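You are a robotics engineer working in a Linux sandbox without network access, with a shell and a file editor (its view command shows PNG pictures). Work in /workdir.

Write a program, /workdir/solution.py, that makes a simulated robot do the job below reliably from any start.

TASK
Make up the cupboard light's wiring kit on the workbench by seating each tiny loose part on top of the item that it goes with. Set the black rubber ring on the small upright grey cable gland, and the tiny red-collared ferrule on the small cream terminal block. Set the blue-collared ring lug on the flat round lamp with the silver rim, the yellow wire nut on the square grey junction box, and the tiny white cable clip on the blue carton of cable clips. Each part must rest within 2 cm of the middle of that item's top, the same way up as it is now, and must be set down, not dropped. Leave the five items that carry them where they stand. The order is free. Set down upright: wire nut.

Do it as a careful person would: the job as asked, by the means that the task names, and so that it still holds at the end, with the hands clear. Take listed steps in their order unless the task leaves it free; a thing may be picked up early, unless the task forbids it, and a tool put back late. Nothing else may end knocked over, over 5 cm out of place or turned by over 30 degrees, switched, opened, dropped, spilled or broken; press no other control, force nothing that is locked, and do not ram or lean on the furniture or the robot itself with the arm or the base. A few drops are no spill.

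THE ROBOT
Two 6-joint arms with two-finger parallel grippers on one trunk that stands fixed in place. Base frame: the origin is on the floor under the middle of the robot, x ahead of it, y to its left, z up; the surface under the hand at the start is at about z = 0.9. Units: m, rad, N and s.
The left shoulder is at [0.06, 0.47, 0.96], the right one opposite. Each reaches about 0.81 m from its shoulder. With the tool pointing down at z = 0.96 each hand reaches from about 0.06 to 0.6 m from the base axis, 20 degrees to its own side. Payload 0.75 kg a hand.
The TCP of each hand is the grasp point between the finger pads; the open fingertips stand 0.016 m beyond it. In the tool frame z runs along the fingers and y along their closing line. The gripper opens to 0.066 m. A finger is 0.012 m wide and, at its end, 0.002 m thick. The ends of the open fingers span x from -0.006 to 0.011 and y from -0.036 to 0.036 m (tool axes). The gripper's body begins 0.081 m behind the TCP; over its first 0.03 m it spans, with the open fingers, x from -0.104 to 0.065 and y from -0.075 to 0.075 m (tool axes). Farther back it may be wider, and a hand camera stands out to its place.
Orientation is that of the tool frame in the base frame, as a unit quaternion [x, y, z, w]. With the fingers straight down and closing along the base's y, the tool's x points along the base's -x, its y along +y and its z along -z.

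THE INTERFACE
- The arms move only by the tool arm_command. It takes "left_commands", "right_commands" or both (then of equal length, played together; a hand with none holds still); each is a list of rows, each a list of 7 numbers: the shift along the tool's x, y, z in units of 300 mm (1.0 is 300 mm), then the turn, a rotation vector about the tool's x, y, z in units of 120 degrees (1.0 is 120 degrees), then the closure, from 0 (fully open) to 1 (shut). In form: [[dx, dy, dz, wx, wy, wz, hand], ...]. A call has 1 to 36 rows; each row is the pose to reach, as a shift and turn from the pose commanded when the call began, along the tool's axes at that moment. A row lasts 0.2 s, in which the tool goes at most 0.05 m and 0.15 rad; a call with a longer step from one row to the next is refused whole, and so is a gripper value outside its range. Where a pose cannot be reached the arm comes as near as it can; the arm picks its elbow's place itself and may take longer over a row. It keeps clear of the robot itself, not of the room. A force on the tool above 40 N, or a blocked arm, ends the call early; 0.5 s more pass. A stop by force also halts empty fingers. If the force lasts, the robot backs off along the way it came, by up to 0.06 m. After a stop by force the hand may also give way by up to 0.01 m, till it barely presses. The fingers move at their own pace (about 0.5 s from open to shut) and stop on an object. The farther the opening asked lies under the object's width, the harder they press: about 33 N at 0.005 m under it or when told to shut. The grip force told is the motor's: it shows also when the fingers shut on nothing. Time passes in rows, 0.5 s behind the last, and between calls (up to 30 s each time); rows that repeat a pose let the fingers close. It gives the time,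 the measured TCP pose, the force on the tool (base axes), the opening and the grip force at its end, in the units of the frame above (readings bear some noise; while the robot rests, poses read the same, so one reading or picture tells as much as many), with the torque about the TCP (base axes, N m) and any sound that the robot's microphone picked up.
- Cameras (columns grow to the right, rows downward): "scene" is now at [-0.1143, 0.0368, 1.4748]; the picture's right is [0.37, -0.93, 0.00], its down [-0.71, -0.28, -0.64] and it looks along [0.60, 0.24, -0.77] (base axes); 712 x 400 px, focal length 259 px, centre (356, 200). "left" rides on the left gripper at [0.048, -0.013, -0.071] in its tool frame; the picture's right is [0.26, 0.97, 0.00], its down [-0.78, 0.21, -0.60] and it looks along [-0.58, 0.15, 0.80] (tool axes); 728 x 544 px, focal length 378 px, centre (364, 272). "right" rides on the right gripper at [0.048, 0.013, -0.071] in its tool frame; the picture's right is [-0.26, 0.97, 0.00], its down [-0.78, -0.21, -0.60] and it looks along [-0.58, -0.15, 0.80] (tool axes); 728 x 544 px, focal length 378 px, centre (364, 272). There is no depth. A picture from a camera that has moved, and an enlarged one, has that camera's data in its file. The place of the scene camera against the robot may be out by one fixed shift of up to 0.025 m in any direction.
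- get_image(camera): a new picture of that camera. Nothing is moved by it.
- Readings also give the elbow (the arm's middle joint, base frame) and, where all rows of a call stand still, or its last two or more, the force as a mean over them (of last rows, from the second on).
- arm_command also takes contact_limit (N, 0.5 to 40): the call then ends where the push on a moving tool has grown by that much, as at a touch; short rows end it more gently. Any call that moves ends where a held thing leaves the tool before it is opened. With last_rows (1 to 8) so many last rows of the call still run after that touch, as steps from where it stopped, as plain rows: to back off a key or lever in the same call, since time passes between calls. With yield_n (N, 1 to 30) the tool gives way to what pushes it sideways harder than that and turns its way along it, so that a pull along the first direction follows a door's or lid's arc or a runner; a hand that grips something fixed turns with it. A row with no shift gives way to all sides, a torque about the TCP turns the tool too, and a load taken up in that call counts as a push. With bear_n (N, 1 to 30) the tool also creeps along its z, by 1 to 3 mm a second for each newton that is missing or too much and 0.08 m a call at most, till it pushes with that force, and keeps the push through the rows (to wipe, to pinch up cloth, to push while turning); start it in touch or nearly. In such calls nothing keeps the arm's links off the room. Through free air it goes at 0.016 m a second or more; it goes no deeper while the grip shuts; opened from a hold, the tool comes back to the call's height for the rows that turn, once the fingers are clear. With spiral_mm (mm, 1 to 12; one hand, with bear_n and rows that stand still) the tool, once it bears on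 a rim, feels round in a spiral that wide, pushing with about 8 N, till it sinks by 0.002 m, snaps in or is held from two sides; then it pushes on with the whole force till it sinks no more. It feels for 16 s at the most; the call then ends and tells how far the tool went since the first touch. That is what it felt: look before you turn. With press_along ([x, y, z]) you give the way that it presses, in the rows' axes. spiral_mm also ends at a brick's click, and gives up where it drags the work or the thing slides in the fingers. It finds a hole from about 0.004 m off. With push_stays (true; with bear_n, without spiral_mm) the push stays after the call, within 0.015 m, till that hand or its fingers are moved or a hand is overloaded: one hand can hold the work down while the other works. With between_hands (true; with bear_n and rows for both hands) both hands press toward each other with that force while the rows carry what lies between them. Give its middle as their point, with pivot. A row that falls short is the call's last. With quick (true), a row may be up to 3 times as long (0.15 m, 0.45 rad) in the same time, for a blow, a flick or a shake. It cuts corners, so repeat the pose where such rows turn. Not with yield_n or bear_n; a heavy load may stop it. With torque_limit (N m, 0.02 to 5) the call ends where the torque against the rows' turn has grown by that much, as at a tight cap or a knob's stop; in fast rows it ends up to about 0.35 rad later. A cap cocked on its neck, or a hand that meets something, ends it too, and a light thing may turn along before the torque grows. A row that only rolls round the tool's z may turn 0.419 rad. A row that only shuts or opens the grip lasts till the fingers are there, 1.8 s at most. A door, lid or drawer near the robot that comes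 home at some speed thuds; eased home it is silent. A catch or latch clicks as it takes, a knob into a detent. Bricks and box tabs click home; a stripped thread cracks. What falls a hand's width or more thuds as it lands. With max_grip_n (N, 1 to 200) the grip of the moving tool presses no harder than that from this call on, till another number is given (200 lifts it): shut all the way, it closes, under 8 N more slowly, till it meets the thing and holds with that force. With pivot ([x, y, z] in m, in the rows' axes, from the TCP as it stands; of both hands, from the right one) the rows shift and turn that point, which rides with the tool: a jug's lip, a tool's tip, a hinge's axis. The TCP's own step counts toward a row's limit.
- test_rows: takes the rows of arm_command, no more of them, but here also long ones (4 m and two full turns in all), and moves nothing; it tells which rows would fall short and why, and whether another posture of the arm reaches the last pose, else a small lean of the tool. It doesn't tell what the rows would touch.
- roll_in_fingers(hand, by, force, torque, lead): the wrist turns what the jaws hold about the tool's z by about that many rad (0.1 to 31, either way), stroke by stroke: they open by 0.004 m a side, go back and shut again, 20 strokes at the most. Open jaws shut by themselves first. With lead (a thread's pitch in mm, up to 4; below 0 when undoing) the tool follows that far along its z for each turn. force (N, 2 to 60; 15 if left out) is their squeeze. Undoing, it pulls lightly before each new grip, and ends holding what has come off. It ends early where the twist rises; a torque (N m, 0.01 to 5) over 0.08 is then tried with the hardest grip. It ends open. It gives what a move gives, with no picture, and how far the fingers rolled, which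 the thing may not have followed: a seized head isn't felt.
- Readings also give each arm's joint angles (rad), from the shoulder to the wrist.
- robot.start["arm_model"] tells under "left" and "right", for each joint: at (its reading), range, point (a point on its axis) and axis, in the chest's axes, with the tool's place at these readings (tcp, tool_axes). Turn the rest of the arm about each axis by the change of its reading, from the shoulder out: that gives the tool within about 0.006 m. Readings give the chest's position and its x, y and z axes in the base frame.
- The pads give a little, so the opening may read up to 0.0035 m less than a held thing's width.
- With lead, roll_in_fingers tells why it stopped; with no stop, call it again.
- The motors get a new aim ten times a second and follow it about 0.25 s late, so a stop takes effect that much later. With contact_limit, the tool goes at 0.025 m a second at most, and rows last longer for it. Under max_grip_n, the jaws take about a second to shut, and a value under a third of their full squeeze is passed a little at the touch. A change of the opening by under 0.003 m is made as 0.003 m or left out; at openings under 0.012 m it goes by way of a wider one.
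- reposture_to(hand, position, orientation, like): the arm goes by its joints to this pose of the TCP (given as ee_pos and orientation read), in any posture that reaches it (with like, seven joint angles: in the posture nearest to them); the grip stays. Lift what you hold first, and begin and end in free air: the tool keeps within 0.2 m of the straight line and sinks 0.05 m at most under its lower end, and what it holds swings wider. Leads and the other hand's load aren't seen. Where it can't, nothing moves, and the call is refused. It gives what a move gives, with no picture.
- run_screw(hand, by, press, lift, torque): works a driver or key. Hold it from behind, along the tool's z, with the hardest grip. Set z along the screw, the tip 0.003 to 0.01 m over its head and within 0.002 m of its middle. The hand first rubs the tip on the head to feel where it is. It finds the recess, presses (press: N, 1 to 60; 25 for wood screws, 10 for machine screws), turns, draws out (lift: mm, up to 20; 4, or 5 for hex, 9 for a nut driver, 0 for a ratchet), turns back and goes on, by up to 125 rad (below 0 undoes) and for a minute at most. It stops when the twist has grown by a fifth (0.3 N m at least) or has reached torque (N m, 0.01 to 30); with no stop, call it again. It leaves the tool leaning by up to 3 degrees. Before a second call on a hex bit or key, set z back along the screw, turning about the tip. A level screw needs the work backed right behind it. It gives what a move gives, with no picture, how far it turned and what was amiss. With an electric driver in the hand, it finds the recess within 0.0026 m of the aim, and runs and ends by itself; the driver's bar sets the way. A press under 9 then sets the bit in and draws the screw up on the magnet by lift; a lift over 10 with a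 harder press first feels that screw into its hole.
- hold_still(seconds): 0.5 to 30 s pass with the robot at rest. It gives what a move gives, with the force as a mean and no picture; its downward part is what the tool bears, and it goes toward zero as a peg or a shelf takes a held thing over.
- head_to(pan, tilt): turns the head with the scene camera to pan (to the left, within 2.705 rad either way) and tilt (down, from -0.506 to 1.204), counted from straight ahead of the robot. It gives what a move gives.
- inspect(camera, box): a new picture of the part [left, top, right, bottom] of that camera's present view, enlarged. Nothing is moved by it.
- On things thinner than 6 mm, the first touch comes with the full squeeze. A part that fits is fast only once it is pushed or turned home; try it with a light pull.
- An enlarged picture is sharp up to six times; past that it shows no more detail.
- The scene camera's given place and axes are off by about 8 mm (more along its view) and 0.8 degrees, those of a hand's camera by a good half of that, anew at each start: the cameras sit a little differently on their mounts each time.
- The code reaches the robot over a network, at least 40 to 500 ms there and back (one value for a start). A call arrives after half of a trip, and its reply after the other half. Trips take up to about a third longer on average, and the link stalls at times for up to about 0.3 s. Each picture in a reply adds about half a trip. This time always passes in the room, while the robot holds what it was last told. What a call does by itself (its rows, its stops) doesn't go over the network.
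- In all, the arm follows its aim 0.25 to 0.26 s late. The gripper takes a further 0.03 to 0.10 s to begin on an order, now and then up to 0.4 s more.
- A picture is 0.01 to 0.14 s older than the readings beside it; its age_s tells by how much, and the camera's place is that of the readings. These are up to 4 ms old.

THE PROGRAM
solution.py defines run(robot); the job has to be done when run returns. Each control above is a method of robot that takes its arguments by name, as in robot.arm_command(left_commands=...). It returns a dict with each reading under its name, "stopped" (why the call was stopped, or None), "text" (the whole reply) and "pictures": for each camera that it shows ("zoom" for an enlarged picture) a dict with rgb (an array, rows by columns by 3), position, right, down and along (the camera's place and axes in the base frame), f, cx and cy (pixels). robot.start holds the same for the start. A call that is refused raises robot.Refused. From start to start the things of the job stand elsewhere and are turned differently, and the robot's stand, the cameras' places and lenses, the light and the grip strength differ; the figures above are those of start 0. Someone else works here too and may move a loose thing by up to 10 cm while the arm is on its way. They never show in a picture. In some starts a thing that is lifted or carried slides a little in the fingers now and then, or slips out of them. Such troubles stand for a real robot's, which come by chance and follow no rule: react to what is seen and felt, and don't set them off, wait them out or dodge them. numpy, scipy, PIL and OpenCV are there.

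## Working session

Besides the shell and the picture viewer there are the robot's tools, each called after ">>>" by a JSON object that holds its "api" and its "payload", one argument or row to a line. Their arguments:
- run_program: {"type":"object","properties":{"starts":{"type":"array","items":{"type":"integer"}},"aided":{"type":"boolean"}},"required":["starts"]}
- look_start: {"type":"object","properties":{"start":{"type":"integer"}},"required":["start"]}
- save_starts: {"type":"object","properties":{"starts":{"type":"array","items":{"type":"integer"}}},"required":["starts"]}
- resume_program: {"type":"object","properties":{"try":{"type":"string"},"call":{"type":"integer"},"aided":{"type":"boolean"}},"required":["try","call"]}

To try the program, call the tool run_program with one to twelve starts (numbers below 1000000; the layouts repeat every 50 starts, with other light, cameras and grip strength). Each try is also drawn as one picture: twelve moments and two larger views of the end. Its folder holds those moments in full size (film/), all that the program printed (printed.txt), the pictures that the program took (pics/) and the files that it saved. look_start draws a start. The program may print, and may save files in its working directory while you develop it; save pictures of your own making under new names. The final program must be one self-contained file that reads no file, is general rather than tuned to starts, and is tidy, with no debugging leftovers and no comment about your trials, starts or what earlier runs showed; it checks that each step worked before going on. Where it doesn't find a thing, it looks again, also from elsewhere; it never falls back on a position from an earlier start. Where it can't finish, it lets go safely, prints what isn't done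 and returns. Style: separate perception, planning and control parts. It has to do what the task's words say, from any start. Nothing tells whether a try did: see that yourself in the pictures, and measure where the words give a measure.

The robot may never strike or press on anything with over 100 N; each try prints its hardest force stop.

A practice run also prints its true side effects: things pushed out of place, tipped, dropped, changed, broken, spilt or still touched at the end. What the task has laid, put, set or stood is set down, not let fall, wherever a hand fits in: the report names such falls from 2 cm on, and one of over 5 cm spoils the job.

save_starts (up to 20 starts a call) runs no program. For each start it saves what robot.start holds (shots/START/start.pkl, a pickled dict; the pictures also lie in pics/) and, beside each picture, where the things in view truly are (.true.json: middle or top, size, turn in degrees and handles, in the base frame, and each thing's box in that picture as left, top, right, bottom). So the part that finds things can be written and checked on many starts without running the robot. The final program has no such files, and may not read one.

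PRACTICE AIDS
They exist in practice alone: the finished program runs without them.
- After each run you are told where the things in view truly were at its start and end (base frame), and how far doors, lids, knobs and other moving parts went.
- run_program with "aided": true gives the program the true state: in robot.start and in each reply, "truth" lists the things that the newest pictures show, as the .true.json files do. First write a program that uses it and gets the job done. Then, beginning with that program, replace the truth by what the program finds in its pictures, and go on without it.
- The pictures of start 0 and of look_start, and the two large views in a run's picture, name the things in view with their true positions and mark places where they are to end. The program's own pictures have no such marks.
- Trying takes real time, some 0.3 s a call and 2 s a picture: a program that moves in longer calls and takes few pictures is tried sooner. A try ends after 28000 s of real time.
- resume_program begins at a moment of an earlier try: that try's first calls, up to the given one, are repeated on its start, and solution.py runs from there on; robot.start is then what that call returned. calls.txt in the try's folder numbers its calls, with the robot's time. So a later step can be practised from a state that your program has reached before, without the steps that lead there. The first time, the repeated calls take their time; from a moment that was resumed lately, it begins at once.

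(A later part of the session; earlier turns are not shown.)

```bash
cd /workdir && cat src/10_percep.py
```

```text
# ======================================================================================
# Perception
# ======================================================================================

@dataclass
class Camera:
    position: np.ndarray
    axes: np.ndarray        # columns: the picture's right, its down, the line of sight
    f: float
    centre: np.ndarray

    @classmethod
    def of(cls, picture):
        axes = np.array([picture[key] for key in ('right', 'down', 'along')]).T
        return cls(np.array(picture['position'], float), Rotation.from_matrix(axes).as_matrix(),
                   picture['f'], np.array([picture['cx'], picture['cy']]) - 0.5)

    def at(self, position, axes):
        return Camera(position, axes, self.f, self.centre)

    def depth(self, points):
        return (points - self.position) @ self.axes[:, 2]

    def project(self, points):
        local = (points - self.position) @ self.axes
        return self.centre + self.f * local[..., :2] / np.maximum(local[..., 2:], 5 * MM)

    def lift(self, pixels, z):
        """Where the rays through these pixels meet the level z."""
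        flat = (pixels - self.centre) / self.f
        rays = flat @ self.axes[:, :2].T + self.axes[:, 2]
        return self.position + rays * ((z - self.position[2]) / rays[..., 2])[..., None]


@dataclass
class Pose:
    """Where a thing stands: the middle of its underside, and its turn about the vertical."""
    foot: np.ndarray
    yaw: float = 0.0

    def place(self, points):
        return self.foot + points @ turn(Z, self.yaw).T


def ramp(value, zero, one):
    return np.clip((value - zero) / (one - zero), 0, 1)


def sample(image, pixels):
    """Bilinear values of an image at an array of pixels."""
    flat = pixels.reshape(1, -1, 2).astype(np.float32)
    values = cv2.remap(image, flat, None, cv2.INTER_LINEAR, borderMode=cv2.BORDER_REPLICATE)
    return values.reshape(pixels.shape[:-1] + image.shape[2:])


def hull(pixels):
    return cv2.convexHull(pixels.astype(np.float32))[:, 0].astype(float)


def paint(canvas, pixels, value):
    corners = np.round(np.clip(hull(pixels), -1e4, 1e4) * 16).astype(np.int32)
    cv2.fillConvexPoly(canvas, corners, value, shift=4)


def outline(corners, count):
    """Evenly spread points on a convex polygon, and its outward normals there."""
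    sides = np.roll(corners, -1, 0) - corners
    ends = np.cumsum(norm(sides))
    along = (np.arange(count) + 0.5) * ends[-1] / count
    index = np.searchsorted(ends, along)
    way = sides[index] / norm(sides[index])[:, None]
    return corners[index] + sides[index] - way * (ends[index] - along)[:, None], way[:, ::-1] * [1, -1]


def outside(corners, points):
    """How far the points lie outside a convex polygon; below zero if they lie in it."""
    normals = (np.roll(corners, -1, 0) - corners)[:, ::-1] * [1, -1]
    normals /= norm(normals)[:, None]
    return ((points[:, None] - corners) * normals).sum(-1).max(1)


class View:
    """A picture, with its colours told against the bench's wood, which takes out light and colour cast."""

    def __init__(self, rgb, camera, hidden=()):
        self.rgb, self.camera = rgb, camera
        self.visible = np.ones(rgb.shape[:2], np.float32)
        self.visible[[0, 1, -2, -1]] = self.visible[:, [0, 1, -2, -1]] = 0
        self.visible = self.without(hidden).visible
        log = np.log(cv2.GaussianBlur(rgb.astype(np.float32), (0, 0), 0.8) + 8)
        red, yellow, light = log[..., 0] - log[..., 1], log[..., 1] - log[..., 2], log.mean(2)
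        wood = (red > 0.08) & (yellow > 0.2) & (light > 4) & (self.visible > 0)
        wood = wood if wood.mean() > 0.01 else light > 0
        red, yellow, light = (channel - np.median(channel[wood]) for channel in (red, yellow, light))
        self.tones = np.dstack([red, yellow, 0.5 * light])
        grey = -(red + yellow)
        self.colours = {
            'pale': ramp(grey, 0.14, 0.3) * ramp(grey, 0.85, 0.65) * ramp(light, -0.9, -0.6),
            'wood': ramp(abs(grey), 0.25, 0.15) * ramp(light, -1.2, -0.8),
            'blue': ramp(grey, 0.55, 0.8),
            'red': ramp(red - yellow, 0.2, 0.4) * ramp(grey, 0.3, 0.1),
            'yellow': ramp(yellow - red, 0.25, 0.5),
            'dark': ramp(light, -0.3, -0.6),
            'black': ramp(light, -0.4, -0.65) * ramp(grey - 0.3 * light, 0.35, 0.55) * ramp(grey, 0.8, 0.65)}
        self.colours['metal'] = np.maximum(self.colours['pale'], ramp(light, -0.45, -0.8))

    def without(self, bodies):
        """The same view with these convex bodies (arrays of corners) left out."""
        view = copy.copy(self)
        view.visible = self.visible.copy()
        for points in bodies:
            if self.camera.depth(points).max() > 10 * MM:
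                paint(view.visible, self.camera.project(points), 0)
        return view

    def band(self, image, points, inner, outer):
        """An image's visible values between two scaled outlines of a convex body; zero if hardly any is visible."""
        rim = outline(hull(self.camera.project(points)), 60)[0]
        pixels = rim.mean(0) + np.linspace(inner, outer, 8)[:, None, None] * (rim - rim.mean(0))
        visible = sample(self.visible, pixels) > 0.5
        return sample(image, pixels)[visible] if visible.mean() > 0.1 else np.zeros(1)

    def steps(self, image, pixels, normals, offsets):
        """How an image changes inwards across each pixel, at each offset along its normal."""
        line = pixels[:, None] + normals[:, None] * offsets[:, None]
        return sample(image, line - 1.2 * normals[:, None]) - sample(image, line + 1.2 * normals[:, None])


@dataclass
class Find:
    pose: Pose
    quality: float          # from 0 to 1, of what is in view
    shown: float = 1.0      # the share that is in view

    @property
    def likelihood(self):
        """For telling whether a thing is still there: half of it is enough."""
        return self.quality * ramp(self.shown, 0, 0.5)

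    @property
    def certainty(self):
        """For telling where a thing is: most of it has to show."""
        return self.quality * ramp(self.shown, 0, 0.8) ** 2


def match_colours(view, thing, middle, reach, count):
    """The poses within reach of a point at which the thing's colours fit best, with their fit."""
    eye, level = view.camera.position, middle[2] + thing.face_z
    cell = min(thing.radius / 12, 0.6 * MM + thing.radius / 25)
    if min(eye[2] - middle[2] - thing.height, view.camera.depth(middle)) < 20 * MM:
        return []

    def flatten(points):
        return (eye + (points - eye) * ((level - eye[2]) / (points[:, 2] - eye[2]))[:, None] - middle)[:, :2] / cell

    turns = int(round(thing.symmetry / np.radians(12)))
    yaws = np.arange(turns) * thing.symmetry / turns if turns else [0.0]
    drawn = [[flatten(Pose(middle, yaw).place(p.points)) for p in thing.patches] for yaw in yaws]
    half = int(max(abs(points).max() for patches in drawn for points in patches)) + 6
    span = np.ceil(np.broadcast_to(reach, 2) / cell).astype(int)
    grid = np.stack(np.meshgrid(*(np.arange(-n - half, n + half + 1) * cell for n in span), [thing.face_z]), -1)[:, :, 0]
    pixels = view.camera.project(middle + grid).astype(np.float32)
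    seen = cv2.remap(view.visible, pixels, None, cv2.INTER_LINEAR)
    colours = sorted({p.colour for p in thing.patches if p.colour})
    maps = {c: (cv2.remap(view.colours[c], pixels, None, cv2.INTER_LINEAR) - 0.4) * seen for c in colours}
    weights = {c: 2 if c == thing.colour else 0.6 if c == 'metal' else 1 for c in colours}

    fits = []
    for patches in drawn:
        labels = np.zeros((2 * half + 1,) * 2, np.uint8)
        for patch, points in zip(thing.patches, patches):
            paint(labels, points + half, 2 + colours.index(patch.colour) if patch.colour else 1)
        gap = cv2.distanceTransform((labels == 0).astype(np.uint8), cv2.DIST_L2, 3)
        around = (gap > 0.5) & (gap < 4)
        fit = 0
        for label, colour in enumerate(colours, 2):
            template = (labels == label) / max(1, (labels == label).sum()) - around / around.sum()
            fit = fit + weights[colour] * cv2.matchTemplate(maps[colour], template.astype(np.float32), cv2.TM_CCORR)
        fits.append(fit / sum(weights.values()))
    best, which = np.max(fits, 0), np.argmax(fits, 0)

    found = []
    for _ in range(count):
        _, fit, _, (i, j) = cv2.minMaxLoc(best)
        if fit < 0.15:
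            break
        found.append(Find(Pose(middle + np.append(([i, j] - span) * cell, 0), yaws[which[j, i]]), fit))
        cv2.circle(best, (i, j), int(thing.radius / cell), 0, -1)
    return found


def edge_points(view, thing, pose):
    """Points on the thing's visible outlines: pixels, normals, levels, patches, and the share that is in view."""
    patches = thing.patches
    if thing.width:
        patches = sorted(patches, key=lambda p: -round(norm(pose.place(p.points).mean(0) - view.camera.position), 4))
    hulls = [hull(view.camera.project(pose.place(p.points))) for p in patches]
    lengths = [cv2.arcLength(corners.astype(np.float32), True) * p.edged for corners, p in zip(hulls, patches)]
    rows = []
    for index, (patch, corners) in enumerate(zip(patches, hulls)):
        if patch.edged:
            pixels, normals = outline(corners, int(120 * lengths[index] / sum(lengths)) + 1)
            free = np.ones(len(pixels), bool)
            for later in hulls[index + 1:]:
                free &= outside(later, pixels) > 1.0
            marks = [pose.foot[2] + patch.points[:, 2].mean(), patch.colour == thing.colour]
            rows.append(np.column_stack([pixels, normals, np.tile(marks, (len(pixels), 1))])[free])
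    rows = np.vstack(rows)
    shown = sample(view.visible, rows[:, :2]) > 0.99
    return rows[shown, :2], rows[shown, 2:4], rows[shown, 4], rows[shown, 5], shown.mean()


def fit_edges(view, thing, pose):
    """Moves the pose till the thing's outlines lie on the picture's edges, and tells how well they then do."""
    camera, level = view.camera, pose.foot[2]
    depth = camera.depth(pose.foot)
    size = camera.f * thing.radius / depth
    stay = np.array([0.01, 0.01, 0.05 / depth ** 2, 0.01])
    for share in (0.2, 0.15, 0.1, 0.06, 0.04, 0.03):
        pixels, normals, levels, coloured, shown = edge_points(view, thing, pose)
        if shown < 0.3:
            return Find(pose, 0.0, shown)
        reach = 1.2 + share * min(size, 80)
        offsets = np.linspace(-reach, reach, 25)
        steps = norm(view.steps(view.tones, pixels, normals, offsets))
        pulls = np.minimum(steps, 0.3 + 0.2 * steps)
        if thing.vivid:
            pulls += 0.5 * coloured[:, None] * np.maximum(view.steps(view.colours[thing.colour], pixels, normals, offsets), 0)
        weights = (pulls * np.exp(-(offsets / reach) ** 2)) ** 6 + 1e-30
        shifts = weights @ offsets / weights.sum(1)
        strength = ramp(steps[:, abs(offsets) <= reach / 2 + 1e-9].max(1), 0.04, 0.12)
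        worth = np.where(coloured, 1.0, 0.3 if thing.vivid else 1.0)

        points = camera.lift(pixels, levels)
        ways = [X * MM, Y * MM, Z * MM, np.cross(Z, points - pose.foot) * MM / thing.radius * (thing.symmetry > 0)]
        slopes = np.column_stack([((camera.project(points + way) - pixels) * normals).sum(1) for way in ways])
        back = np.array([0, 0, (level - pose.foot[2]) / MM, 0])
        move = np.zeros(4)
        for _ in range(4):
            trust = worth * (strength + 0.02) / (1 + ((shifts - slopes @ move) / (reach / 3)) ** 2)
            move = np.linalg.solve(slopes.T * trust @ slopes + np.diag(stay), slopes.T * trust @ shifts + stay * back)
        pose = Pose(pose.foot + move[:3] * MM, pose.yaw + move[3] * MM / thing.radius)

    filled = view.band(view.colours[thing.colour], pose.place(thing.face), 0.6, 0.85).mean()
    misfit = abs(pose.foot[2] - level) / (camera.position[2] - level)
    return Find(pose, np.average(strength, weights=worth) * ramp(filled, 0.15, 0.65) * ramp(misfit, 0.2, 0.06), shown)


def search(view, thing, middle, reach):
    """The likely places of a thing that stands on the level of a point and within reach of it."""
    finds = []
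    for rough in match_colours(view, thing, middle, reach, 4):
        for close in match_colours(view, thing, rough.pose.foot, 0.6 * thing.radius, 1):
            found = fit_edges(view, thing, close.pose)
            found.quality *= ramp(close.quality, 0, 0.5 if thing.vivid else 0.65)
            if middle[2] == BENCH_Z:
                found.quality *= ramp(view.band(view.colours['wood'], found.pose.place(thing.points), 1.1, 1.5).mean(), 0.1, 0.6)
            finds.append(found)
    return finds


def recognise(view, thing, pose, reach):
    """The best fit of a thing at about the pose that it is known to have."""
    starts = [match.pose for match in match_colours(view, thing, pose.foot, reach, 1)]
    if thing.symmetry:
        starts += [Pose(start.foot, pose.yaw) for start in starts if abs(wrap(start.yaw - pose.yaw, thing.symmetry)) > 0.15]
    finds = [fit_edges(view, thing, start) for start in (*starts, pose)]
    return max(finds, key=lambda found: found.likelihood - 0.03 * (found is finds[-1]))


def blots_out_print(view, thing, pose):
    """Whether a white thing stands on a white, printed face: ink runs up to its outline, but none shows inside it."""
    inside, around = (view.band(view.tones[..., 2], pose.place(thing.points), *scales) for scales in ((0.3, 0.8), (1.2, 2)))
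    ink = np.percentile(inside, 70) - 0.25
    debug('    blot', (inside < ink).mean(), (around < ink).mean(), len(inside) / 480)
    return (inside < ink).mean() < 0.7 * (around < ink).mean()


def fit_mount(mount, shots):
    """A hand camera's true place against the fingertips, from the fingers' outlines in (picture, opening) shots."""
    images = [cv2.GaussianBlur(rgb[..., 0].astype(np.float32), (0, 0), 0.7) for rgb, _ in shots]
    wedges = [(image, finger(opening, side, 40 * MM)) for image, (_, opening) in zip(images, shots) for side in (1, -1)]
    spread = np.repeat([5 * MM, 0.006], 3)

    def camera(change):
        return mount.at(mount.position + change[:3], turn(change[3:]) @ mount.axes)

    def edges(image, corners, reach):
        pixels, normals = outline(hull(corners), 150)
        near = norm(pixels - corners[:4].mean(0)) < 110
        pixels, normals, offsets = pixels[near], normals[near, None], np.linspace(-reach, reach, 61)
        line = pixels[:, None] + normals * offsets[:, None]
        steps = sample(image, line + normals) - sample(image, line - normals)
        weights = (np.maximum(steps, 0) ** 4 + 1e-9) * (abs(offsets - offsets[steps.argmax(1), None]) < 2)
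        return (pixels + normals[:, 0] * (weights @ offsets / weights.sum(1))[:, None])[steps.max(1) > 12]

    def misses(change):
        return np.concatenate([outside(hull(camera(change).project(points)), pixels)
                               for (_, points), pixels in zip(wedges, measured)])

    change = np.zeros(6)
    for reach in (45, 30, 15, 8, 4, 2):
        measured = [edges(image, camera(change).project(points), reach) for image, points in wedges]
        change = least_squares(lambda c: np.append(0.3 * misses(c), 0.5 * c / spread), change,
                               loss='soft_l1', f_scale=0.1 * reach, x_scale=spread).x
    return camera(change), (abs(misses(change)) < 0.7).sum() / len(wedges)
```

```bash
cd /workdir && cat src/20_calib.py src/25_lookout.py
```

```text
# ======================================================================================
# Calibration
# ======================================================================================

SEATED = 12 * MM            # from the middle of a carrier's top


@dataclass
class Spot:
    """A place where a thing has stood for some time."""
    pose: Pose
    sightings: list = field(default_factory=list)


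@dataclass
class Sighting:
    source: str
    q: np.ndarray           # the arm's joint angles; None for the scene camera
    point: np.ndarray       # the middle of the thing's face, in the frame that the camera rides on
    height: float           # of that face over the thing's foot
    weights: np.ndarray     # turns a miss into standard deviations: across the line of sight, and along it


class World:
    """Where the things and the hands truly are: the best fit to all sightings and touches so far.

    An arm errs by an offset at each joint, by sag under its weight and by a small shift and turn of
    its hand; the scene camera by a shift and a turn.
    """
    ARM_SPREAD = np.array([0.02, 0.02, 0.02, 0.03, 0.03, 0.04] + [0.02] * 4 + [1.5 * MM] * 3 + [0.004] * 3)
    SCENE_SPREAD = np.array([20 * MM] * 3 + [0.015] * 3)

    def __init__(self, chains):
        self.chains = chains
        self.spreads = {'left': self.ARM_SPREAD, 'right': self.ARM_SPREAD, 'scene': self.SCENE_SPREAD}
        self.errors = {source: np.zeros_like(spread) for source, spread in self.spreads.items()}
        self.mounts = {}
        self.spots, self.now = [], {}
        self.touches = {side: [] for side in SIDES}

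    def frame(self, source, q, errors=None):
        """The true place and axes of a hand at these joint angles, or of the scene camera."""
        errors = self.errors[source] if errors is None else errors
        if source == 'scene':
            return self.mounts['head'].position + errors[:3], turn(errors[3:]) @ self.mounts['head'].axes
        chain = self.chains[source]
        tip, tool = chain.pose(q + errors[:6] + chain.loads(q) * np.r_[0, errors[6:10], 0])
        return tip + tool @ errors[10:13], tool @ turn(errors[13:])

    def camera(self, source, q, lens):
        position, axes = self.frame(source, q)
        mount = self.mounts[source]
        return lens.at(position + axes @ mount.position, axes @ mount.axes)

    def pose(self, thing):
        return self.now[thing].pose if thing in self.now else None

    def top(self, thing):
        return self.pose(thing).foot + thing.height * Z

    def support(self, point):
        """The carrier on whose top a point lies, if any."""
        for carrier in CARRIER.values():
            if carrier in self.now:
                offset = point - self.top(carrier)
                if abs(offset[2]) < MM and norm(offset) < carrier.radius:
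                    return carrier
        return None

    def seated(self, part):
        pose, carrier = self.pose(part), CARRIER[part]
        return bool(pose) and self.support(pose.foot) is carrier and norm(pose.foot - self.top(carrier)) < SEATED

    def sighting(self, source, q, thing, pose):
        position, axes = self.frame(source, q)
        point = (pose.foot + thing.face_z * Z - position) @ axes
        ray = point - self.mounts[source].position
        across = 0.2 * MM + 0.002 * norm(ray) + 0.015 * thing.radius
        along = norm(ray) * (0.01 + 0.1 * norm(ray) + 0.3 * MM / thing.radius)
        lengthwise = np.outer(ray, ray) / (ray @ ray)
        return Sighting(source, q, point, thing.face_z, (np.eye(3) - lengthwise) / across + lengthwise / along)

    def set(self, thing, pose):
        self.now[thing] = Spot(pose)
        self.spots.append(self.now[thing])

    def forget(self, thing):
        self.now.pop(thing, None)

    def refit(self):
        spots = [spot for spot in self.spots if spot.sightings]
        levels = np.array([spot.pose.foot[2] for spot in spots])
        sources = list(self.errors)
        cuts = np.cumsum([len(self.errors[source]) for source in sources])
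        spread = np.concatenate([self.spreads[source] for source in sources])
        tables = {}
        for source in sources:
            rows = [(i, s.q, s.point, s.height, s.weights)
                    for i, spot in enumerate(spots) for s in spot.sightings if s.source == source]
            if rows:
                tables[source] = [np.array(column) for column in zip(*rows)]

        def misses(values):
            *errors, places = np.split(values, cuts)
            feet = np.column_stack([places.reshape(-1, 2), levels])
            result = [np.empty(0)]
            for source, error in zip(sources, errors):
                if source in tables:
                    index, q, point, height, weights = tables[source]
                    position, axes = self.frame(source, q, error)
                    miss = ((feet[index] + height[:, None] * Z - position)[:, None] @ axes)[:, 0] - point
                    result.append((weights @ miss[..., None]).ravel())
                if self.touches.get(source):
                    q, opening, level = (np.array(column) for column in zip(*self.touches[source]))
                    result.append((lowest(*self.frame(source, q, error), opening) - level) / (0.4 * MM))
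            result = np.concatenate(result)
            return np.append(result / (1 + (result / 2) ** 2) ** 0.3, values[:len(spread)] / spread)

        start = np.concatenate([self.errors[source] for source in sources] + [spot.pose.foot[:2] for spot in spots])
        scale = np.append(spread, np.full(2 * len(spots), 10 * MM))
        *errors, places = np.split(least_squares(misses, start, x_scale=scale, ftol=1e-4, max_nfev=30).x, cuts)
        self.errors = dict(zip(sources, errors))
        for spot, place, level in zip(spots, places.reshape(-1, 2), levels):
            spot.pose = Pose(np.append(place, level), spot.pose.yaw)


def lowest(tip, tool, opening):
    """The level of the lowest corner of the fingertips."""
    return tip[..., 2] - 5 * MM * abs(tool[..., 2, 0]) - (opening / 2 + MM) * abs(tool[..., 2, 1])


@dataclass
class Shot:
    """A picture, and how the robot stood when it was taken."""
    source: str
    picture: dict
    q: np.ndarray = None
    hidden: tuple = ()      # the fingers and what they hold, from the middle between the fingertips


class Lookout:
    """Takes pictures and keeps the world up to date with what they show."""
    EXPECTED, UNEXPECTED = 0.5, 0.65        # how good a find must be where a thing is known to be, and elsewhere

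    def __init__(self, robot, world):
        self.robot, self.world = robot, world

    def scene_shots(self):
        """Three enlarged pictures that cover the work area, each with the middle of its part of the bench."""
        whole = Camera.of(self.robot.get_image(camera='scene')['pictures']['scene'])
        self.world.mounts.setdefault('head', whole)
        self.world.mounts.setdefault('scene', whole.at(np.zeros(3), np.eye(3)))
        shots = []
        for y in (0.3, 0.0, -0.3):
            middle = np.array([0.41, y, BENCH_Z])
            pixels = whole.project(middle + slab(400, 400, 0, 60))
            box = np.r_[np.maximum(pixels.min(0), 0), np.minimum(pixels.max(0), 2 * whole.centre)].astype(int)
            shots.append((Shot('scene', self.robot.inspect(camera='scene', box=box.tolist())['pictures']['zoom']), middle))
        return shots

    def hand_shot(self, arm):
        picture = self.robot.get_image(camera=arm.side)['pictures'][arm.side]
        hidden = [finger(arm.opening - MM, side, 75 * MM) * [1.15, 1.03, 1] + MM * Z for side in (1, -1)]
        return Shot(arm.side, picture, arm.q, hidden + ([arm.load] if arm.held else []))

    def view(self, shot):
        origin, axes = self.world.frame(shot.source, shot.q)
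        camera = self.world.camera(shot.source, shot.q, Camera.of(shot.picture))
        return View(shot.picture['rgb'], camera, [origin + points @ axes.T for points in shot.hidden])

    def uncovered(self, view, thing, foot):
        """The view without the other things, but for the one that a thing at this point would stand on."""
        but = (thing, self.world.support(foot))
        return view.without([spot.pose.place(other.points) for other, spot in self.world.now.items() if other not in but])

    def note(self, shot, camera, thing, pose, level, calibrated=True):
        """Enters a find into the world; a thing that is far from its known place has been moved."""
        face = camera.lift(camera.project(pose.foot + thing.face_z * Z), level + thing.face_z)
        standing, known = Pose(face - thing.face_z * Z, pose.yaw), self.world.pose(thing)
        slack = 3 * MM + 0.025 * camera.depth(face) if calibrated else np.inf
        if known is None or norm(known.foot - standing.foot) > slack:
            self.world.set(thing, standing)
        self.world.now[thing].sightings.append(self.world.sighting(shot.source, shot.q, thing, pose))
        if camera.depth(face) < 0.2:
            self.world.pose(thing).yaw = pose.yaw

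    def confirm(self, shot, reach=12 * MM, calibrated=True):
        """The known things that a picture shows near their places."""
        view, seen = self.view(shot), set()
        covered = [CARRIER[part] for part in (RING, FERRULE) if self.world.seated(part)]
        for thing, spot in list(self.world.now.items()):
            pose, distance = spot.pose, norm(spot.pose.foot - view.camera.position)
            if thing is CLIP and pose.foot[2] > BENCH_Z:
                if distance < 0.16 and blots_out_print(view, thing, pose):
                    seen.add(thing)
            elif thing not in covered and (shot.source == 'scene' or distance < 0.4):
                found = recognise(self.uncovered(view, thing, pose.foot), thing, pose, reach)
                if found.likelihood > self.EXPECTED and norm((found.pose.foot - pose.foot)[:2]) < 2 * reach:
                    seen.add(thing)
                    if found.certainty > self.UNEXPECTED:
                        self.note(shot, view.camera, thing, found.pose, pose.foot[2], calibrated)
                debug_find(shot, thing, found)
        self.world.refit()
        return seen

    def discover(self, things, areas, reach):
        """Looks for things all over (shot, middle) areas of the bench, and for parts on the carriers too."""
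        views = [(shot, self.view(shot), middle) for shot, middle in areas]
        for thing in things:
            bearers = {CARRIER[thing], LAMP, BOX, CARTON} & set(self.world.now) if thing in CARRIER else []
            tops = [(self.world.top(carrier), carrier.radius) for carrier in bearers]
            finds = [(found.certainty, shot, view.camera, found.pose, place[2]) for shot, view, middle in views
                     for place, span in [(middle, reach), *tops] for found in search(self.uncovered(view, thing, place), thing, place, span)
                     if place is middle or norm(found.pose.foot - place) < span]
            certainty, shot, camera, pose, level = max(finds, key=lambda row: row[0], default=[0] * 5)
            debug('discover', thing.name, certainty, pose and pose.foot * 1000)
            if certainty > self.UNEXPECTED:
                self.note(shot, camera, thing, pose, level)
        self.world.refit()

    def expect(self, arm, thing, where, reach=12 * MM):
        if thing not in self.confirm(self.hand_shot(arm), reach):
            raise Lost(thing, f'is not {where}')

    def is_bare(self, arm, point):
        view = self.view(self.hand_shot(arm))
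        return view.band(view.colours['wood'], point + upright(25, 0), 0, 1).mean() > 0.85
```

```bash
cd /workdir && cat src/30_plan.py
```

```text
# ======================================================================================
# Planning
# ======================================================================================

DOWN = np.diag([-1.0, 1.0, -1.0])
LEANS = np.radians([0, 10, -10, 18, -18, 25, -25, 32, -32, 39, -39])
ANY_YAW = np.radians(np.arange(0, 360, 15))
RELAY_COST = 1.5            # a transfer that costs more is better made in two
HOVER = 22 * MM             # of the fingertips over a part or a carrier, for the last look
GAPE = 9 * MM               # between each open finger and the part


def tool_axes(yaw, lean=0.0):
    """Fingers that point down and lean about their level closing line, away from the camera's side."""
    return turn(Z, yaw) @ turn(Y, -lean) @ DOWN


def hand_points(opening):
    """Points on the hand and on the camera's line of sight, from the middle between the fingertips."""
    fingers = [finger(opening, side, length * MM)[4:] for side in (1, -1) for length in range(0, 80, 8)]
    body = [[x, y, -0.097] for x in np.linspace(-0.108, 0.062, 9) for y in np.linspace(-0.075, 0.075, 8)]
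    camera = [[x, y, -0.08] for x in (0.03, 0.065) for y in (-0.03, 0, 0.03)]
    sight = np.linspace(0.2, 1, 5)[:, None] * [0.045, 0, -0.087]
    return np.vstack([*fingers, body, camera, sight])


@dataclass
class Stance:
    """How a hand stands at a part or over a carrier."""
    side: str
    yaw: float
    lean: float
    q: np.ndarray
    cost: float

    @property
    def tool(self):
        return tool_axes(self.yaw, self.lean)

    def tip(self, foot, gap=0.0):
        """Where the fingertips' middle is when their lowest stretch is beside a foot point, or this far over it."""
        slant = np.sin(self.lean)
        return foot + turn(Z, self.yaw) @ [7 * MM * slant, 0, 5 * MM * abs(slant) + gap]

    def viewpoint(self, point, distance):
        """Where the fingertips' middle is when the camera sees a point clear of the fingers."""
        return point - self.tool @ [18 * MM, 0, distance]


@dataclass
class Transfer:
    take: Stance
    put: Stance
    goal: np.ndarray
    cost: float


class Planner:
    def __init__(self, world):
        self.world = world

    def joints(self, side, tip, tool, near=None):
        """Joint angles that truly give this pose, or None if it is out of easy reach."""
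        chain = self.world.chains[side]
        if near is None:
            near = np.array([0, 0.3, 1.2, 0, 1.5, 0])
            now, wanted = chain.pose(near)[0] - chain.shoulder, tip - 0.2 * tool[:, 2] - chain.shoulder
            if norm(wanted) > 0.62:
                return None
            near[0] = wrap(np.arctan2(wanted[1], wanted[0]) - np.arctan2(now[1], now[0])) * chain.axes[0, 2]
            _, axes, joint_axes, _ = chain.frames(near)
            near[5] = turn_vector(tool @ axes.T) @ joint_axes[5]
        q = chain.solve(tip, tool, near, lambda q: self.world.frame(side, q))
        if q is None or q[2] < 0.4 or (q < chain.range[:, 0] + 0.04).any() or (q > chain.range[:, 1] - 0.04).any():
            return None
        return q

    def raised(self, side, tip, tool, near):
        """Joint angles for a pose in the air, which is drawn towards the shoulder as far as need be."""
        inwards = (self.world.chains[side].shoulder - tip) * [1, 1, 0]
        for share in np.arange(0, 0.3, 0.015):
            q = self.joints(side, tip + share * inwards, tool, near)
            if q is not None and q[2] > min(near[2], 1.0) - 0.15:
                return q
        return near

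    def obstacles(self, but=()):
        """The outline and the top of each known thing."""
        return [(hull(spot.pose.place(thing.points)[:, :2]), spot.pose.foot[2] + thing.height)
                for thing, spot in self.world.now.items() if thing not in but]

    def clearance(self, points, obstacles):
        return min([np.maximum(outside(shape, points[:, :2]), points[:, 2] - top).min() for shape, top in obstacles],
                   default=1.0)

    def stances(self, side, lean, foot, yaws, opening, but):
        """The stances at a foot point that are within reach and clear of the other things."""
        hand, obstacles, stances = hand_points(opening), self.obstacles(but), []
        for yaw in yaws:
            stance = Stance(side, yaw, lean, None, 0.0)
            points = stance.tip(foot) + hand @ stance.tool.T
            room = min(self.clearance(points, obstacles), points[hand[:, 2] < -0.075, 2].min() - BENCH_Z - 12 * MM)
            stance.q = self.joints(side, stance.tip(foot), stance.tool) if room > 2 * MM else None
            if stance.q is not None and self.joints(side, stance.tip(foot, HOVER), stance.tool, stance.q) is not None:
                stance.cost = (4 * max(0, 1.1 - stance.q[2]) ** 2 + lean ** 2 + 0.02 * stance.q[5] ** 2
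                               + 2 * max(0, abs(stance.q[5]) - 2.6) + 2 * max(0, 1 - room / (18 * MM)) ** 2)
                stances.append(stance)
        return stances

    def transfer(self, part, foot, take_yaws, goal, put_yaws):
        """The best way to take a part at a foot point and to set it down at a goal with the same hand and lean."""
        opening, (under, carrier) = part.width + 2 * GAPE, map(self.world.support, (foot, goal))
        best = Transfer(None, None, goal, np.inf)
        for lean in LEANS:
            for side in SIDES:
                takes = self.stances(side, lean, foot, take_yaws, opening, [part, under]) if 2 * lean ** 2 < best.cost else []
                puts = self.stances(side, lean, goal, put_yaws, opening, [part, carrier]) if takes else []
                for take, put in product(takes, puts):
                    cost = take.cost + put.cost + 0.03 * abs(take.q[5] - put.q[5])
                    if carrier is BLOCK:
                        cost += 0.3 * np.sin(put.yaw - self.world.pose(BLOCK).yaw) ** 2
                    if cost < best.cost:
                        best = Transfer(take, put, goal, cost)
        return best

    def free_spots(self, near, part):
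        """Points of the bench amid the known things that keep well clear of them, the nearest to a point first."""
        feet = np.array([spot.pose.foot for spot in self.world.spots])
        spots = np.array(list(product(*(np.arange(feet[:, i].min() + 10 * MM, feet[:, i].max(), 25 * MM) for i in (0, 1)),
                                      [BENCH_Z])))
        for shape, _ in self.obstacles([part]):
            spots = spots[outside(shape, spots[:, :2]) > 35 * MM]
        return sorted(spots, key=lambda spot: norm(spot - near))

    def asides(self, side, q, part, lean):
        """Stances and free spots at which a hand can set down the part that it holds, the nearest first."""
        for spot in self.free_spots(self.world.frame(side, q)[0], part)[:40:2]:
            stances = self.stances(side, lean, spot, ANY_YAW, part.width + 2 * GAPE, [part])
            if stances:
                yield min(stances, key=lambda stance: stance.cost + 0.1 * abs(stance.q[5] - q[5])), spot

    def next_move(self, part):
        """The transfer of a part to its carrier or, if that is awkward, to a free spot from which it is easy."""
        for thing in (part, CARRIER[part]):
            if thing not in self.world.now:
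                raise Lost(thing, 'is not found')
        pose, goal = self.world.pose(part), self.world.top(CARRIER[part])
        across = lambda yaw: [yaw, yaw + np.pi] if part.symmetry else ANY_YAW
        best = self.transfer(part, pose.foot, across(pose.yaw), goal, ANY_YAW)
        if best.cost > RELAY_COST:
            for spot in self.free_spots(np.array([0.3, 0.0, BENCH_Z]), part)[:8]:
                second = self.transfer(part, spot, ANY_YAW, goal, ANY_YAW)
                if second.cost < RELAY_COST:
                    first = self.transfer(part, pose.foot, across(pose.yaw), spot, across(second.take.yaw))
                    first.cost += second.cost + RELAY_COST / 2
                    best = min(best, first, key=lambda transfer: transfer.cost)
        if best.take is None:
            raise Trouble(f'the {part.name} is out of reach')
        return best

    def line(self, side, q, tip, tool):
        """Joint angles along a straight way to a near pose."""
        start, axes = self.world.frame(side, q)
        twist, path = turn_vector(tool @ axes.T), [q]
        for share in np.linspace(0, 1, 2 + int(norm(tip - start) / (15 * MM)))[1:]:
            path.append(self.joints(side, start + share * (tip - start), turn(twist, share) @ axes, path[-1]))
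            if path[-1] is None:
                raise Trouble('the pose is out of reach')
        return path[1:]

    def lift(self, points, obstacles, margin):
        """How far these points must rise to keep a margin from all obstacles."""
        return max([0.0] + [top + margin - points[outside(shape, points[:, :2]) < margin, 2].min(initial=np.inf)
                            for shape, top in obstacles])

    def above(self, stance, tip, body):
        """Joint angles that hold the hand as in a stance at a point, or higher if its body has no room there."""
        lift = self.lift(tip + body @ stance.tool.T, self.obstacles(), 4 * MM)
        return self.raised(stance.side, tip + lift * Z, stance.tool, stance.q)

    def route(self, side, start, end, body, held):
        """Joint angles along a way between two postures that rises over whatever stands between them.

        A part is carried low, unless a carrier has gone missing and may be anywhere.
        """
        height = 35 * MM if held and all(map(self.world.pose, CARRIER.values())) else 80 * MM
        count = 2 + int(abs(end - start)[:5].max() / 0.04 + abs(end - start)[5] / 0.15)
        postures = np.linspace(start, end, count)
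        tips, tools = self.world.frame(side, postures)
        obstacles, lifts = self.obstacles(), np.zeros(count)
        for i, (tip, tool) in enumerate(zip(tips, tools)):
            points = tip + body @ tool.T
            away = min(norm(tip - tips[0]), norm(tip - tips[-1]))
            lifts[i] = max(self.lift(points, obstacles, 15 * MM), BENCH_Z + min(20 * MM + away, height) - points[:, 2].min())
        way = np.append(0, np.cumsum(norm(np.diff(tips, axis=0))))
        lifts = (lifts - 0.8 * abs(way[:, None] - way)).max(1)
        return [self.raised(side, tip + lift * Z, tool, q) if lift > 0 else q
                for q, tip, tool, lift in zip(postures, tips, tools, lifts)] + [end]
```

```bash
cd /workdir && cat src/40_control.py src/50_job.py; cat dev/hook.py dev/build.sh dev/dbg.sh
```

```text
# ======================================================================================
# Control
# ======================================================================================

ROW_TIME = 0.2
QUICK, CAREFUL, CREEP = 0.12, 0.05, 0.02        # speeds of the fingertips
GRIP_FORCE = 7.0


class Arm:
    """Moves one arm by its joints, making up for their sag and friction."""

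    def __init__(self, robot, side, world, planner):
        self.robot, self.side, self.world, self.planner = robot, side, world, planner
        self.chain = world.chains[side]
        self.closure, self.held, self.load = 0.0, None, None
        self.ways = np.zeros(6)
        self.read(robot.start)
        self.command = self.q + self.lead(self.q, self.ways)
        tip, tool = self.chain.pose(self.command)
        self.read(robot.reposture_to(hand=side, position=(tip - tool @ TIP).tolist(),
                                     orientation=Rotation.from_matrix(tool).as_quat().tolist(),
                                     like=list(robot.start[side + '_joint angles'])))

    def read(self, reply):
        self.q = self.chain.read(reply, self.side)
        self.opening = reply[self.side + '_opening']

    @property
    def pose(self):
        return self.world.frame(self.side, self.q)

    @property
    def level(self):
        return lowest(*self.pose, self.opening)

    def lead(self, q, ways):
        """How far the command must lie from q to hold the joints there (way 0) or to drag them there (1, -1)."""
        reach = self.chain.loads(q)[1]
        sag = np.array([0, -1 - 46 * reach, -6, 0, 0, 0])
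        friction = np.array([3.8, 5.6 + 31 * reach, 9.5, 2, 5.3, 5.3])
        return (sag + friction * ways) / 1000

    def send(self, commands, **options):
        """Plays joint commands as rows. Returns False if the robot stopped early."""
        rows = [self.command]
        for command in commands:
            (a, a_axes), (b, b_axes) = self.chain.pose(rows[-1]), self.chain.pose(command)
            count = 1 + int(max(norm(b - a) / 0.042, norm(turn_vector(b_axes @ a_axes.T)) / 0.135))
            rows += list(np.linspace(rows[-1], command, count + 1)[1:])
        for first in range(1, len(rows), 36):
            tips, tools = self.chain.pose(np.array(rows[first - 1:first + 36]))
            points = tips - tools @ TIP
            shifts = (points[1:] - points[0]) @ tools[0] / 0.3
            turns = turn_vector(tools[0].T @ tools[1:]) / np.radians(120)
            table = np.column_stack([shifts, turns, np.full(len(shifts), self.closure)])
            reply = self.robot.arm_command(**{self.side + '_commands': table.tolist()}, **options)
            self.read(reply)
            if reply['stopped']:
                self.command, self.ways = self.q, np.zeros(6)
                return False
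            self.command = rows[first - 1 + len(table)]
        return True

    def follow(self, path, speed):
        """Goes through these joint angles, slowing down at the end and where the elbow is nearly straight."""
        path = np.array([self.q, *path])
        steps = np.diff(path, axis=0)
        lengths = np.maximum(norm(np.diff(self.chain.pose(path)[0], axis=0)), abs(steps).max(1) * 0.22)
        speeds = np.where(path[1:, 2] < 1.0, min(speed, CAREFUL), speed)
        times = np.append(0, np.cumsum(lengths / speeds + 1e-6))
        moments = np.linspace(0, times[-1], 2 + int(times[-1] / ROW_TIME))
        moments = np.concatenate([moments[:-1], times[-1] - moments[1] * np.array([0.4, 0.1, 0])])
        rows = np.column_stack([np.interp(moments, times, joint) for joint in path.T])

        commands, bias = [], np.zeros(6)
        ways = self.ways
        for i, row in enumerate(rows):
            ahead = rows[min(i + 2, len(rows) - 1)] - row if i else rows[min(3, len(rows) - 1)] - row
            if i < len(rows) - 3 or i == 0:
                ways = np.where(abs(ahead) > 0.0012, np.sign(ahead), ways)
            commands.append(row + self.lead(row, ways))
        self.ways = ways
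        return self.send(commands)

    def relax(self, **options):
        """Takes the strain off the joints, so that they neither press nor creep."""
        self.ways = np.zeros(6)
        return self.send([self.q + self.lead(self.q, self.ways)], **options)

    def travel(self, q):
        """Goes to a far posture, over whatever stands in the way."""
        for speed in (QUICK, CAREFUL, CAREFUL, CREEP):
            done = self.follow(self.planner.route(self.side, self.q, q, self.body, self.held), speed)
            self.check_hold()
            if done:
                return
        raise Trouble('the arm is blocked')

    @property
    def body(self):
        """Points on the hand and on what it holds."""
        return np.vstack([hand_points(self.opening), self.load]) if self.held else hand_points(self.opening)

    def move(self, tip, tool, speed=CAREFUL):
        """Goes straight to a near pose."""
        done = self.follow(self.planner.line(self.side, self.q, tip, tool), speed)
        self.check_hold()
        return done

    def rise(self, level):
        tip, tool = self.pose
        if tip[2] < level - 10 * MM:
            self.follow([self.planner.raised(self.side, np.append(tip[:2], z), tool, self.q)
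                         for z in np.arange(tip[2], level, 10 * MM)], CAREFUL)

    def touch_down(self, tip, tool):
        """Settles just over a point, then sinks along the vertical till something bears the hand."""
        for _ in range(5):
            if (abs(self.pose[0] - tip - 7 * MM * Z) < [1.2 * MM, 1.2 * MM, 3 * MM]).all():
                break
            self.move(tip + 7 * MM * Z, tool)
        aim = tip[2] - 2 * MM
        while aim > tip[2] - 14 * MM:
            before = self.pose[0][2]
            done = self.move(np.append(tip[:2], aim), tool, CREEP)
            if done and before - self.pose[0][2] < 1 * MM and before - aim > 5 * MM:
                self.relax()
                return
            aim = self.pose[0][2] - 6 * MM
        raise Trouble('no surface is felt')

    def ease_off(self):
        """Rises from a touch till the hand just bears itself."""
        start = self.level
        step = np.linalg.solve(self.chain.jacobian(self.q), np.append(1.5 * MM * Z, np.zeros(3)))
        for _ in range(12):
            self.send([self.command + step])
            if self.level > start + 0.6 * MM:
                break

    def open(self, opening):
        self.closure, self.held = float(np.clip(1 - opening / MAX_OPENING, 0, 1)), None
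        self.send([self.command] * 2)

    def grip(self, part, pose):
        self.closure = 1.0
        self.send([self.command] * 6, max_grip_n=GRIP_FORCE)
        tip, tool = self.pose
        self.held, self.load = part, (pose.place(part.points) - tip) @ tool - [0, (pose.foot - tip) @ tool[:, 1], 0]
        self.check_hold()

    def check_hold(self):
        if self.held and not 0.45 * self.held.width < self.opening < self.held.width + 3 * MM:
            part, self.held = self.held, None
            raise Lost(part, 'is not in the fingers')


# ======================================================================================
# The job
# ======================================================================================

ORDER = (FERRULE, RING, LUG, NUT, CLIP)
TRIES = 6                   # for each part


@dataclass
class Grasp:
    lean: float
    yaw: float              # of the part against the hand


class Job:
    def __init__(self, robot):
        self.robot = robot
        self.world = World({side: Chain(robot.start, side) for side in SIDES})
        self.lookout = Lookout(robot, self.world)
        self.planner = Planner(self.world)
        self.arms = {side: Arm(robot, side, self.world, self.planner) for side in SIDES}

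    # ---- getting ready and looking round

    def posture(self, side, x, y, z, yaw=0.0):
        """Joint angles for a pose given for the left arm, mirrored for the right; yaw counts from the arm's heading."""
        mirror = 1 if side == 'left' else -1
        tip = np.array([x, mirror * y, z])
        heading = tip - self.world.chains[side].shoulder
        return self.planner.joints(side, tip, tool_axes(np.arctan2(heading[1], heading[0]) + mirror * yaw))

    def park(self, arm):
        q = self.posture(arm.side, 0.33, 0.62, 1.12)
        if abs(q - arm.q).max() > 0.1:
            if abs(arm.pose[0][1]) < 0.45:
                arm.travel(self.posture(arm.side, 0.34, 0.35, 1.1))
            arm.travel(q)

    def calibrate(self, arm):
        """Finds where a hand's camera sits, from its fingers, and how the arm errs, from the things on the bench."""
        shots, openings = [], (66 * MM, 20 * MM, 45 * MM)
        for place, opening in zip(((0.36, 0.25, 1.08, 0.0), (0.36, 0.15, 1.08, -1.2), (0.42, 0.2, 1.06, 2.0)), openings):
            arm.open(opening)
            arm.travel(self.posture(arm.side, *place))
            shots.append((self.lookout.hand_shot(arm), arm.opening))
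        camera, (tip, tool) = Camera.of(shots[0][0].picture), arm.chain.pose(shots[0][0].q)
        told = camera.at((camera.position - tip) @ tool, tool.T @ camera.axes)
        self.world.mounts[arm.side], support = fit_mount(told, [(shot.picture['rgb'], opening) for shot, opening in shots])
        debug('mount', support, (self.world.mounts[arm.side].position - told.position) / MM)
        for shot, _ in shots:
            self.lookout.confirm(shot, 55 * MM, calibrated=False)

    def ready(self, side):
        """One arm, calibrated, with the other one out of its way."""
        for other in self.arms.values():
            if other.side != side:
                self.park(other)
        if side not in self.world.mounts:
            self.calibrate(self.arms[side])
        return self.arms[side]

    def survey(self):
        """Looks over the bench with the scene camera. Returns the things that it shows where they were."""
        for arm in self.arms.values():
            self.park(arm)
        areas = self.lookout.scene_shots()
        seen = set().union(*(self.lookout.confirm(shot) for shot, _ in areas))
        debug('survey seen', [t.name for t in seen])
        done = [thing for part in ORDER if self.world.seated(part) for thing in (part, CARRIER[part])]
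        self.lookout.discover([thing for thing in THINGS if thing not in seen and thing not in done], areas, 0.2)
        return seen

    def sweep(self):
        """Looks for the missing things with the hands' cameras, from many places."""
        for side in SIDES:
            for x, y in ((0.3, 0.35), (0.44, 0.35), (0.44, 0.2), (0.3, 0.2), (0.28, 0.05), (0.38, 0.05)):
                missing = [thing for thing in THINGS if thing not in self.world.now]
                if missing:
                    arm = self.ready(side)
                    arm.open(MAX_OPENING)
                    arm.travel(self.posture(side, x, y, 1.05))
                    self.lookout.discover(missing, [(self.lookout.hand_shot(arm), np.append(arm.pose[0][:2], BENCH_Z))], 0.15)

    # ---- handling

    def hover(self, arm, stance, tip):
        arm.travel(self.planner.above(stance, tip, arm.body))

    def take(self, arm, part, stance):
        """Closes in on a part look by look, feels for the surface beside it, grips it and lifts it."""
        arm.open(part.width + 2 * GAPE)
        for height, reach in ((60 * MM, 25 * MM), (HOVER + part.height / 2, 12 * MM)):
            self.hover(arm, stance, stance.tip(self.world.pose(part).foot, height))
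            self.lookout.expect(arm, part, 'where it was', reach)
        for _ in range(5):
            pose = self.world.pose(part)
            if part.symmetry:
                stance.yaw += wrap(pose.yaw - stance.yaw, np.pi)
            arm.touch_down(stance.tip(pose.foot), stance.tool)
            debug('touch level', (arm.level - pose.foot[2]) / MM)
            if abs(arm.level - pose.foot[2]) < 4 * MM:
                self.world.touches[arm.side].append((arm.q, arm.opening, pose.foot[2]))
                self.world.refit()
            self.lookout.expect(arm, part, 'between the fingers')
            miss = (stance.tip(self.world.pose(part).foot) - arm.pose[0]) @ turn(Z, stance.yaw)
            debug('miss', miss / MM)
            if (abs(miss) < [2 * MM, 1.5 * MM, 2 * MM]).all():
                break
            arm.move(arm.pose[0] + 6 * MM * Z, stance.tool)
        else:
            raise Trouble(f'the fingers do not get round the {part.name}')
        pose = self.world.pose(part)
        arm.grip(part, pose)
        debug('gripped', arm.opening / MM)
        self.lookout.hand_shot(arm)
        self.world.forget(part)
        self.grasp = Grasp(stance.lean, pose.yaw - stance.yaw)
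        arm.move(arm.pose[0] + 15 * MM * Z, stance.tool)

    def put(self, arm, stance, goal):
        """Sets the held part down by touch, lets go and looks whether it is there."""
        part = arm.held
        self.hover(arm, stance, stance.tip(goal, HOVER))
        arm.touch_down(stance.tip(goal), stance.tool)
        debug('put touch', (arm.level - goal[2]) / MM, (arm.pose[0] - stance.tip(goal))[:2] / MM)
        self.lookout.hand_shot(arm)
        arm.ease_off()
        debug('eased', (arm.level - goal[2]) / MM, (arm.pose[0] - stance.tip(goal))[:2] / MM)
        self.world.set(part, Pose(goal + (arm.pose[0] - stance.tip(goal)) * [1, 1, 0], stance.yaw + self.grasp.yaw))
        arm.open(part.width + 2 * GAPE)
        arm.move(arm.pose[0] + (part.height + 15 * MM) * Z, stance.tool)
        self.lookout.expect(arm, part, 'where it was set down')

    def put_on_bench(self, arm, stance, spot):
        self.hover(arm, stance, stance.viewpoint(spot, 50 * MM))
        if self.lookout.is_bare(arm, spot):
            self.put(arm, stance, spot)

    def seat(self, part):
        """Brings a part to its carrier, or to a spot from which it can go there."""
        carrier = CARRIER[part]
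        if not (self.world.pose(part) and self.world.pose(carrier)):
            self.sweep()
        move = self.planner.next_move(part)
        direct = self.world.support(move.goal) is carrier
        debug('PART' if direct else 'RELAY', part.name, round(move.cost, 2), [(s.side, round(np.degrees(s.lean)), s.q[[2, 5]].round(2)) for s in (move.take, move.put)])
        arm = self.ready(move.take.side)
        self.take(arm, part, move.take)
        if direct:
            self.hover(arm, move.put, move.put.viewpoint(self.world.top(carrier), 40 * MM))
            self.lookout.expect(arm, carrier, 'where it was', 20 * MM)
            self.put(arm, move.put, self.world.top(carrier))
        else:
            self.put_on_bench(arm, move.put, move.goal)
            if arm.held:
                raise Trouble('the spot is not free')

    def withdraw(self, arm):
        """Lifts a hand clear of everything, and sets down what it holds on a free spot."""
        arm.rise(BENCH_Z + 80 * MM)
        if arm.held:
            for stance, spot in self.planner.asides(arm.side, arm.q, arm.held, self.grasp.lean):
                if arm.held:
                    self.put_on_bench(arm, stance, spot)

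    def work(self):
        self.robot.head_to(pan=0.0, tilt=0.8)
        self.survey()
        tries = dict.fromkeys(ORDER, 0)
        while pending := [part for part in ORDER if not self.world.seated(part) and tries[part] < TRIES]:
            part = min(pending, key=lambda p: tries[p] // 2)
            tries[part] += 1
            try:
                self.seat(part)
                if all(map(self.world.seated, pending)):
                    self.survey()
            except Trouble as trouble:
                debug('TROUBLE', part.name, trouble)
                print(f'{part.name}: {trouble}')
                if isinstance(trouble, Lost):
                    self.world.forget(trouble.thing)
                for arm in self.arms.values():
                    if arm.pose[0][2] < 1.0: self.lookout.hand_shot(arm)
                    self.withdraw(arm)
                self.survey()
        for arm in self.arms.values():
            self.park(arm)
        for part in ORDER:
            if not self.world.seated(part):
                print(f'Not done: the {part.name} is not on the {CARRIER[part].name}.')


def run(robot):
    Job(robot).work()




# ---------------------------------------------------------------- development hook
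import pickle as _pk, traceback as _tb, time as _time
np.set_printoptions(precision=1, suppress=True, linewidth=200)
_LOG = []; _LINES = []; _STATE = dict(call=0, t=0, truth={})
_SHORT={'grommet':'ring','cable gland':'gland','wire ferrule':'ferrule','three way terminal strip':'block','ring lug':'lug','cupboard downlight':'lamp','wire nut':'nut','surface junction box':'box','six millimetre cable clip':'clip','cable clip box':'carton'}
def debug(*a):
    _LINES.append('[%d %.0fs] ' % (_STATE['call'], _STATE['t']) + ' '.join('%.2f' % x if isinstance(x, (float, np.floating)) else str(x) for x in a))
_FINDS=[]
def debug_find(shot, thing, best):
    _FINDS.append((_STATE['call'], thing.name, best and (best.quality, best.shown, best.pose.foot, best.pose.yaw)))
class _Spy:
    def __init__(s, robot): s.r = robot; s.start = robot.start; s.Refused = robot.Refused
    def __getattr__(s, name):
        f = getattr(s.r, name)
        def call(**kw):
            r = f(**kw); _STATE['call'] += 1; _STATE['t'] = r.get('t', _STATE['t'])
            keep = {k: v for k, v in r.items() if k not in ('pictures', 'truth', 'text')}
            keep['pictures'] = {k: {a: b for a, b in p.items() if a != 'rgb'} for k, p in r.get('pictures', {}).items()}
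            T = {_SHORT[t['name']]: t for t in r.get('truth', []) if t['name'] in _SHORT}; keep['truth'] = T
            ch = []
            for n, t in T.items():
                o = _STATE['truth'].get(n); v = (*t['centre'], t['yaw'], t['tilt'])
                if o and (max(abs(a - b) for a, b in zip(o[:3], v[:3])) > 0.0011 or abs(o[3] - v[3]) > 2 or abs(o[4] - v[4]) > 2): ch.append('%s %s' % (n, ' '.join('%g' % x for x in v)))
                _STATE['truth'][n] = v
            if ch: debug('    truth:', '; '.join(ch))
            if r.get('stopped'): debug('STOP', r['stopped'])
            e = dict(name=name, call=_STATE['call'], r=keep, kw={k: v for k, v in kw.items() if 'commands' not in k})
            if r.get('pictures') and 'job' in _STATE:
                j = _STATE['job']; a = j.arms.get(kw.get('camera')) if hasattr(j, 'arms') else None
                e.update(errors={k: v.copy() for k, v in j.world.errors.items()}, mounts={k: v.__dict__ for k, v in j.world.mounts.items()},
                         now={t.name: (sp.pose.foot, sp.pose.yaw) for t, sp in j.world.now.items()})
                if a: e.update(q=a.q, opening=a.opening, held=a.held and a.held.name, load=a.load)
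            _LOG.append(e)
            return r
        return call
_follow = Arm.follow
def _follow_log(s, path, speed, *a, **k):
    q0, c0, w0 = s.q, s.command, s.ways
    r = _follow(s, path, speed, *a, **k)
    _LOG.append(dict(name='follow', side=s.side, q0=q0, c0=c0, w0=w0, qt=np.array(path[-1]), q=s.q, c=s.command, w=s.ways, speed=speed, n=len(path), done=r, call=_STATE['call']))
    return r
Arm.follow = _follow_log
_init = Job.__init__
def _init_log(s, robot): _init(s, robot); _STATE['job'] = s
Job.__init__ = _init_log
_run = run
def run(robot):
    t0 = _time.process_time()
    try: _run(_Spy(robot))
    except Exception: _LINES.append(_tb.format_exc()); print(_tb.format_exc()[-500:])
    finally:
        debug('end cpu', _time.process_time() - t0)
        open('debug.txt', 'w').write('\n'.join(_LINES) + '\n')
        _pk.dump(dict(start={k: v for k, v in robot.start.items() if k != 'pictures'}, log=_LOG, finds=_FINDS), open('log.pkl', 'wb'))
#!/bin/sh
cd /workdir && cat src/*.py dev/hook.py > solution.py && python -c "import solution"
#!/bin/sh
# dbg.sh run : short digest of a try
for d in /workdir/runs/$1; do echo "== $d"; grep -v -E "truth:|discover|survey seen|blot" $d/debug.txt | sed -E 's/^\[([0-9]+) [0-9]+s\]/\1/; s/array//g; s/ +/ /g; s/touch level/T/; s/put touch/PT/; s/gripped/G/; s/eased/E/' | tr '\n' '|' | sed -E 's/\|([0-9]+ (PART [a-z]|RELAY|TROUBLE|end))/\n\1/g'; echo; done
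```

```bash
cd /workdir && sh dev/build.sh && echo ok && ls runs
```

```text
ok
002_start5
003_start5
004_start5
005_start5
006_start0
006_start1
006_start10
006_start11
006_start12
006_start2
006_start3
006_start4
006_start6
006_start7
006_start8
006_start9
007_start1
007_start4
008_start0
008_start10
008_start12
008_start2
009_start0
009_start10
009_start12
009_start2
009_start6
009_start8
```

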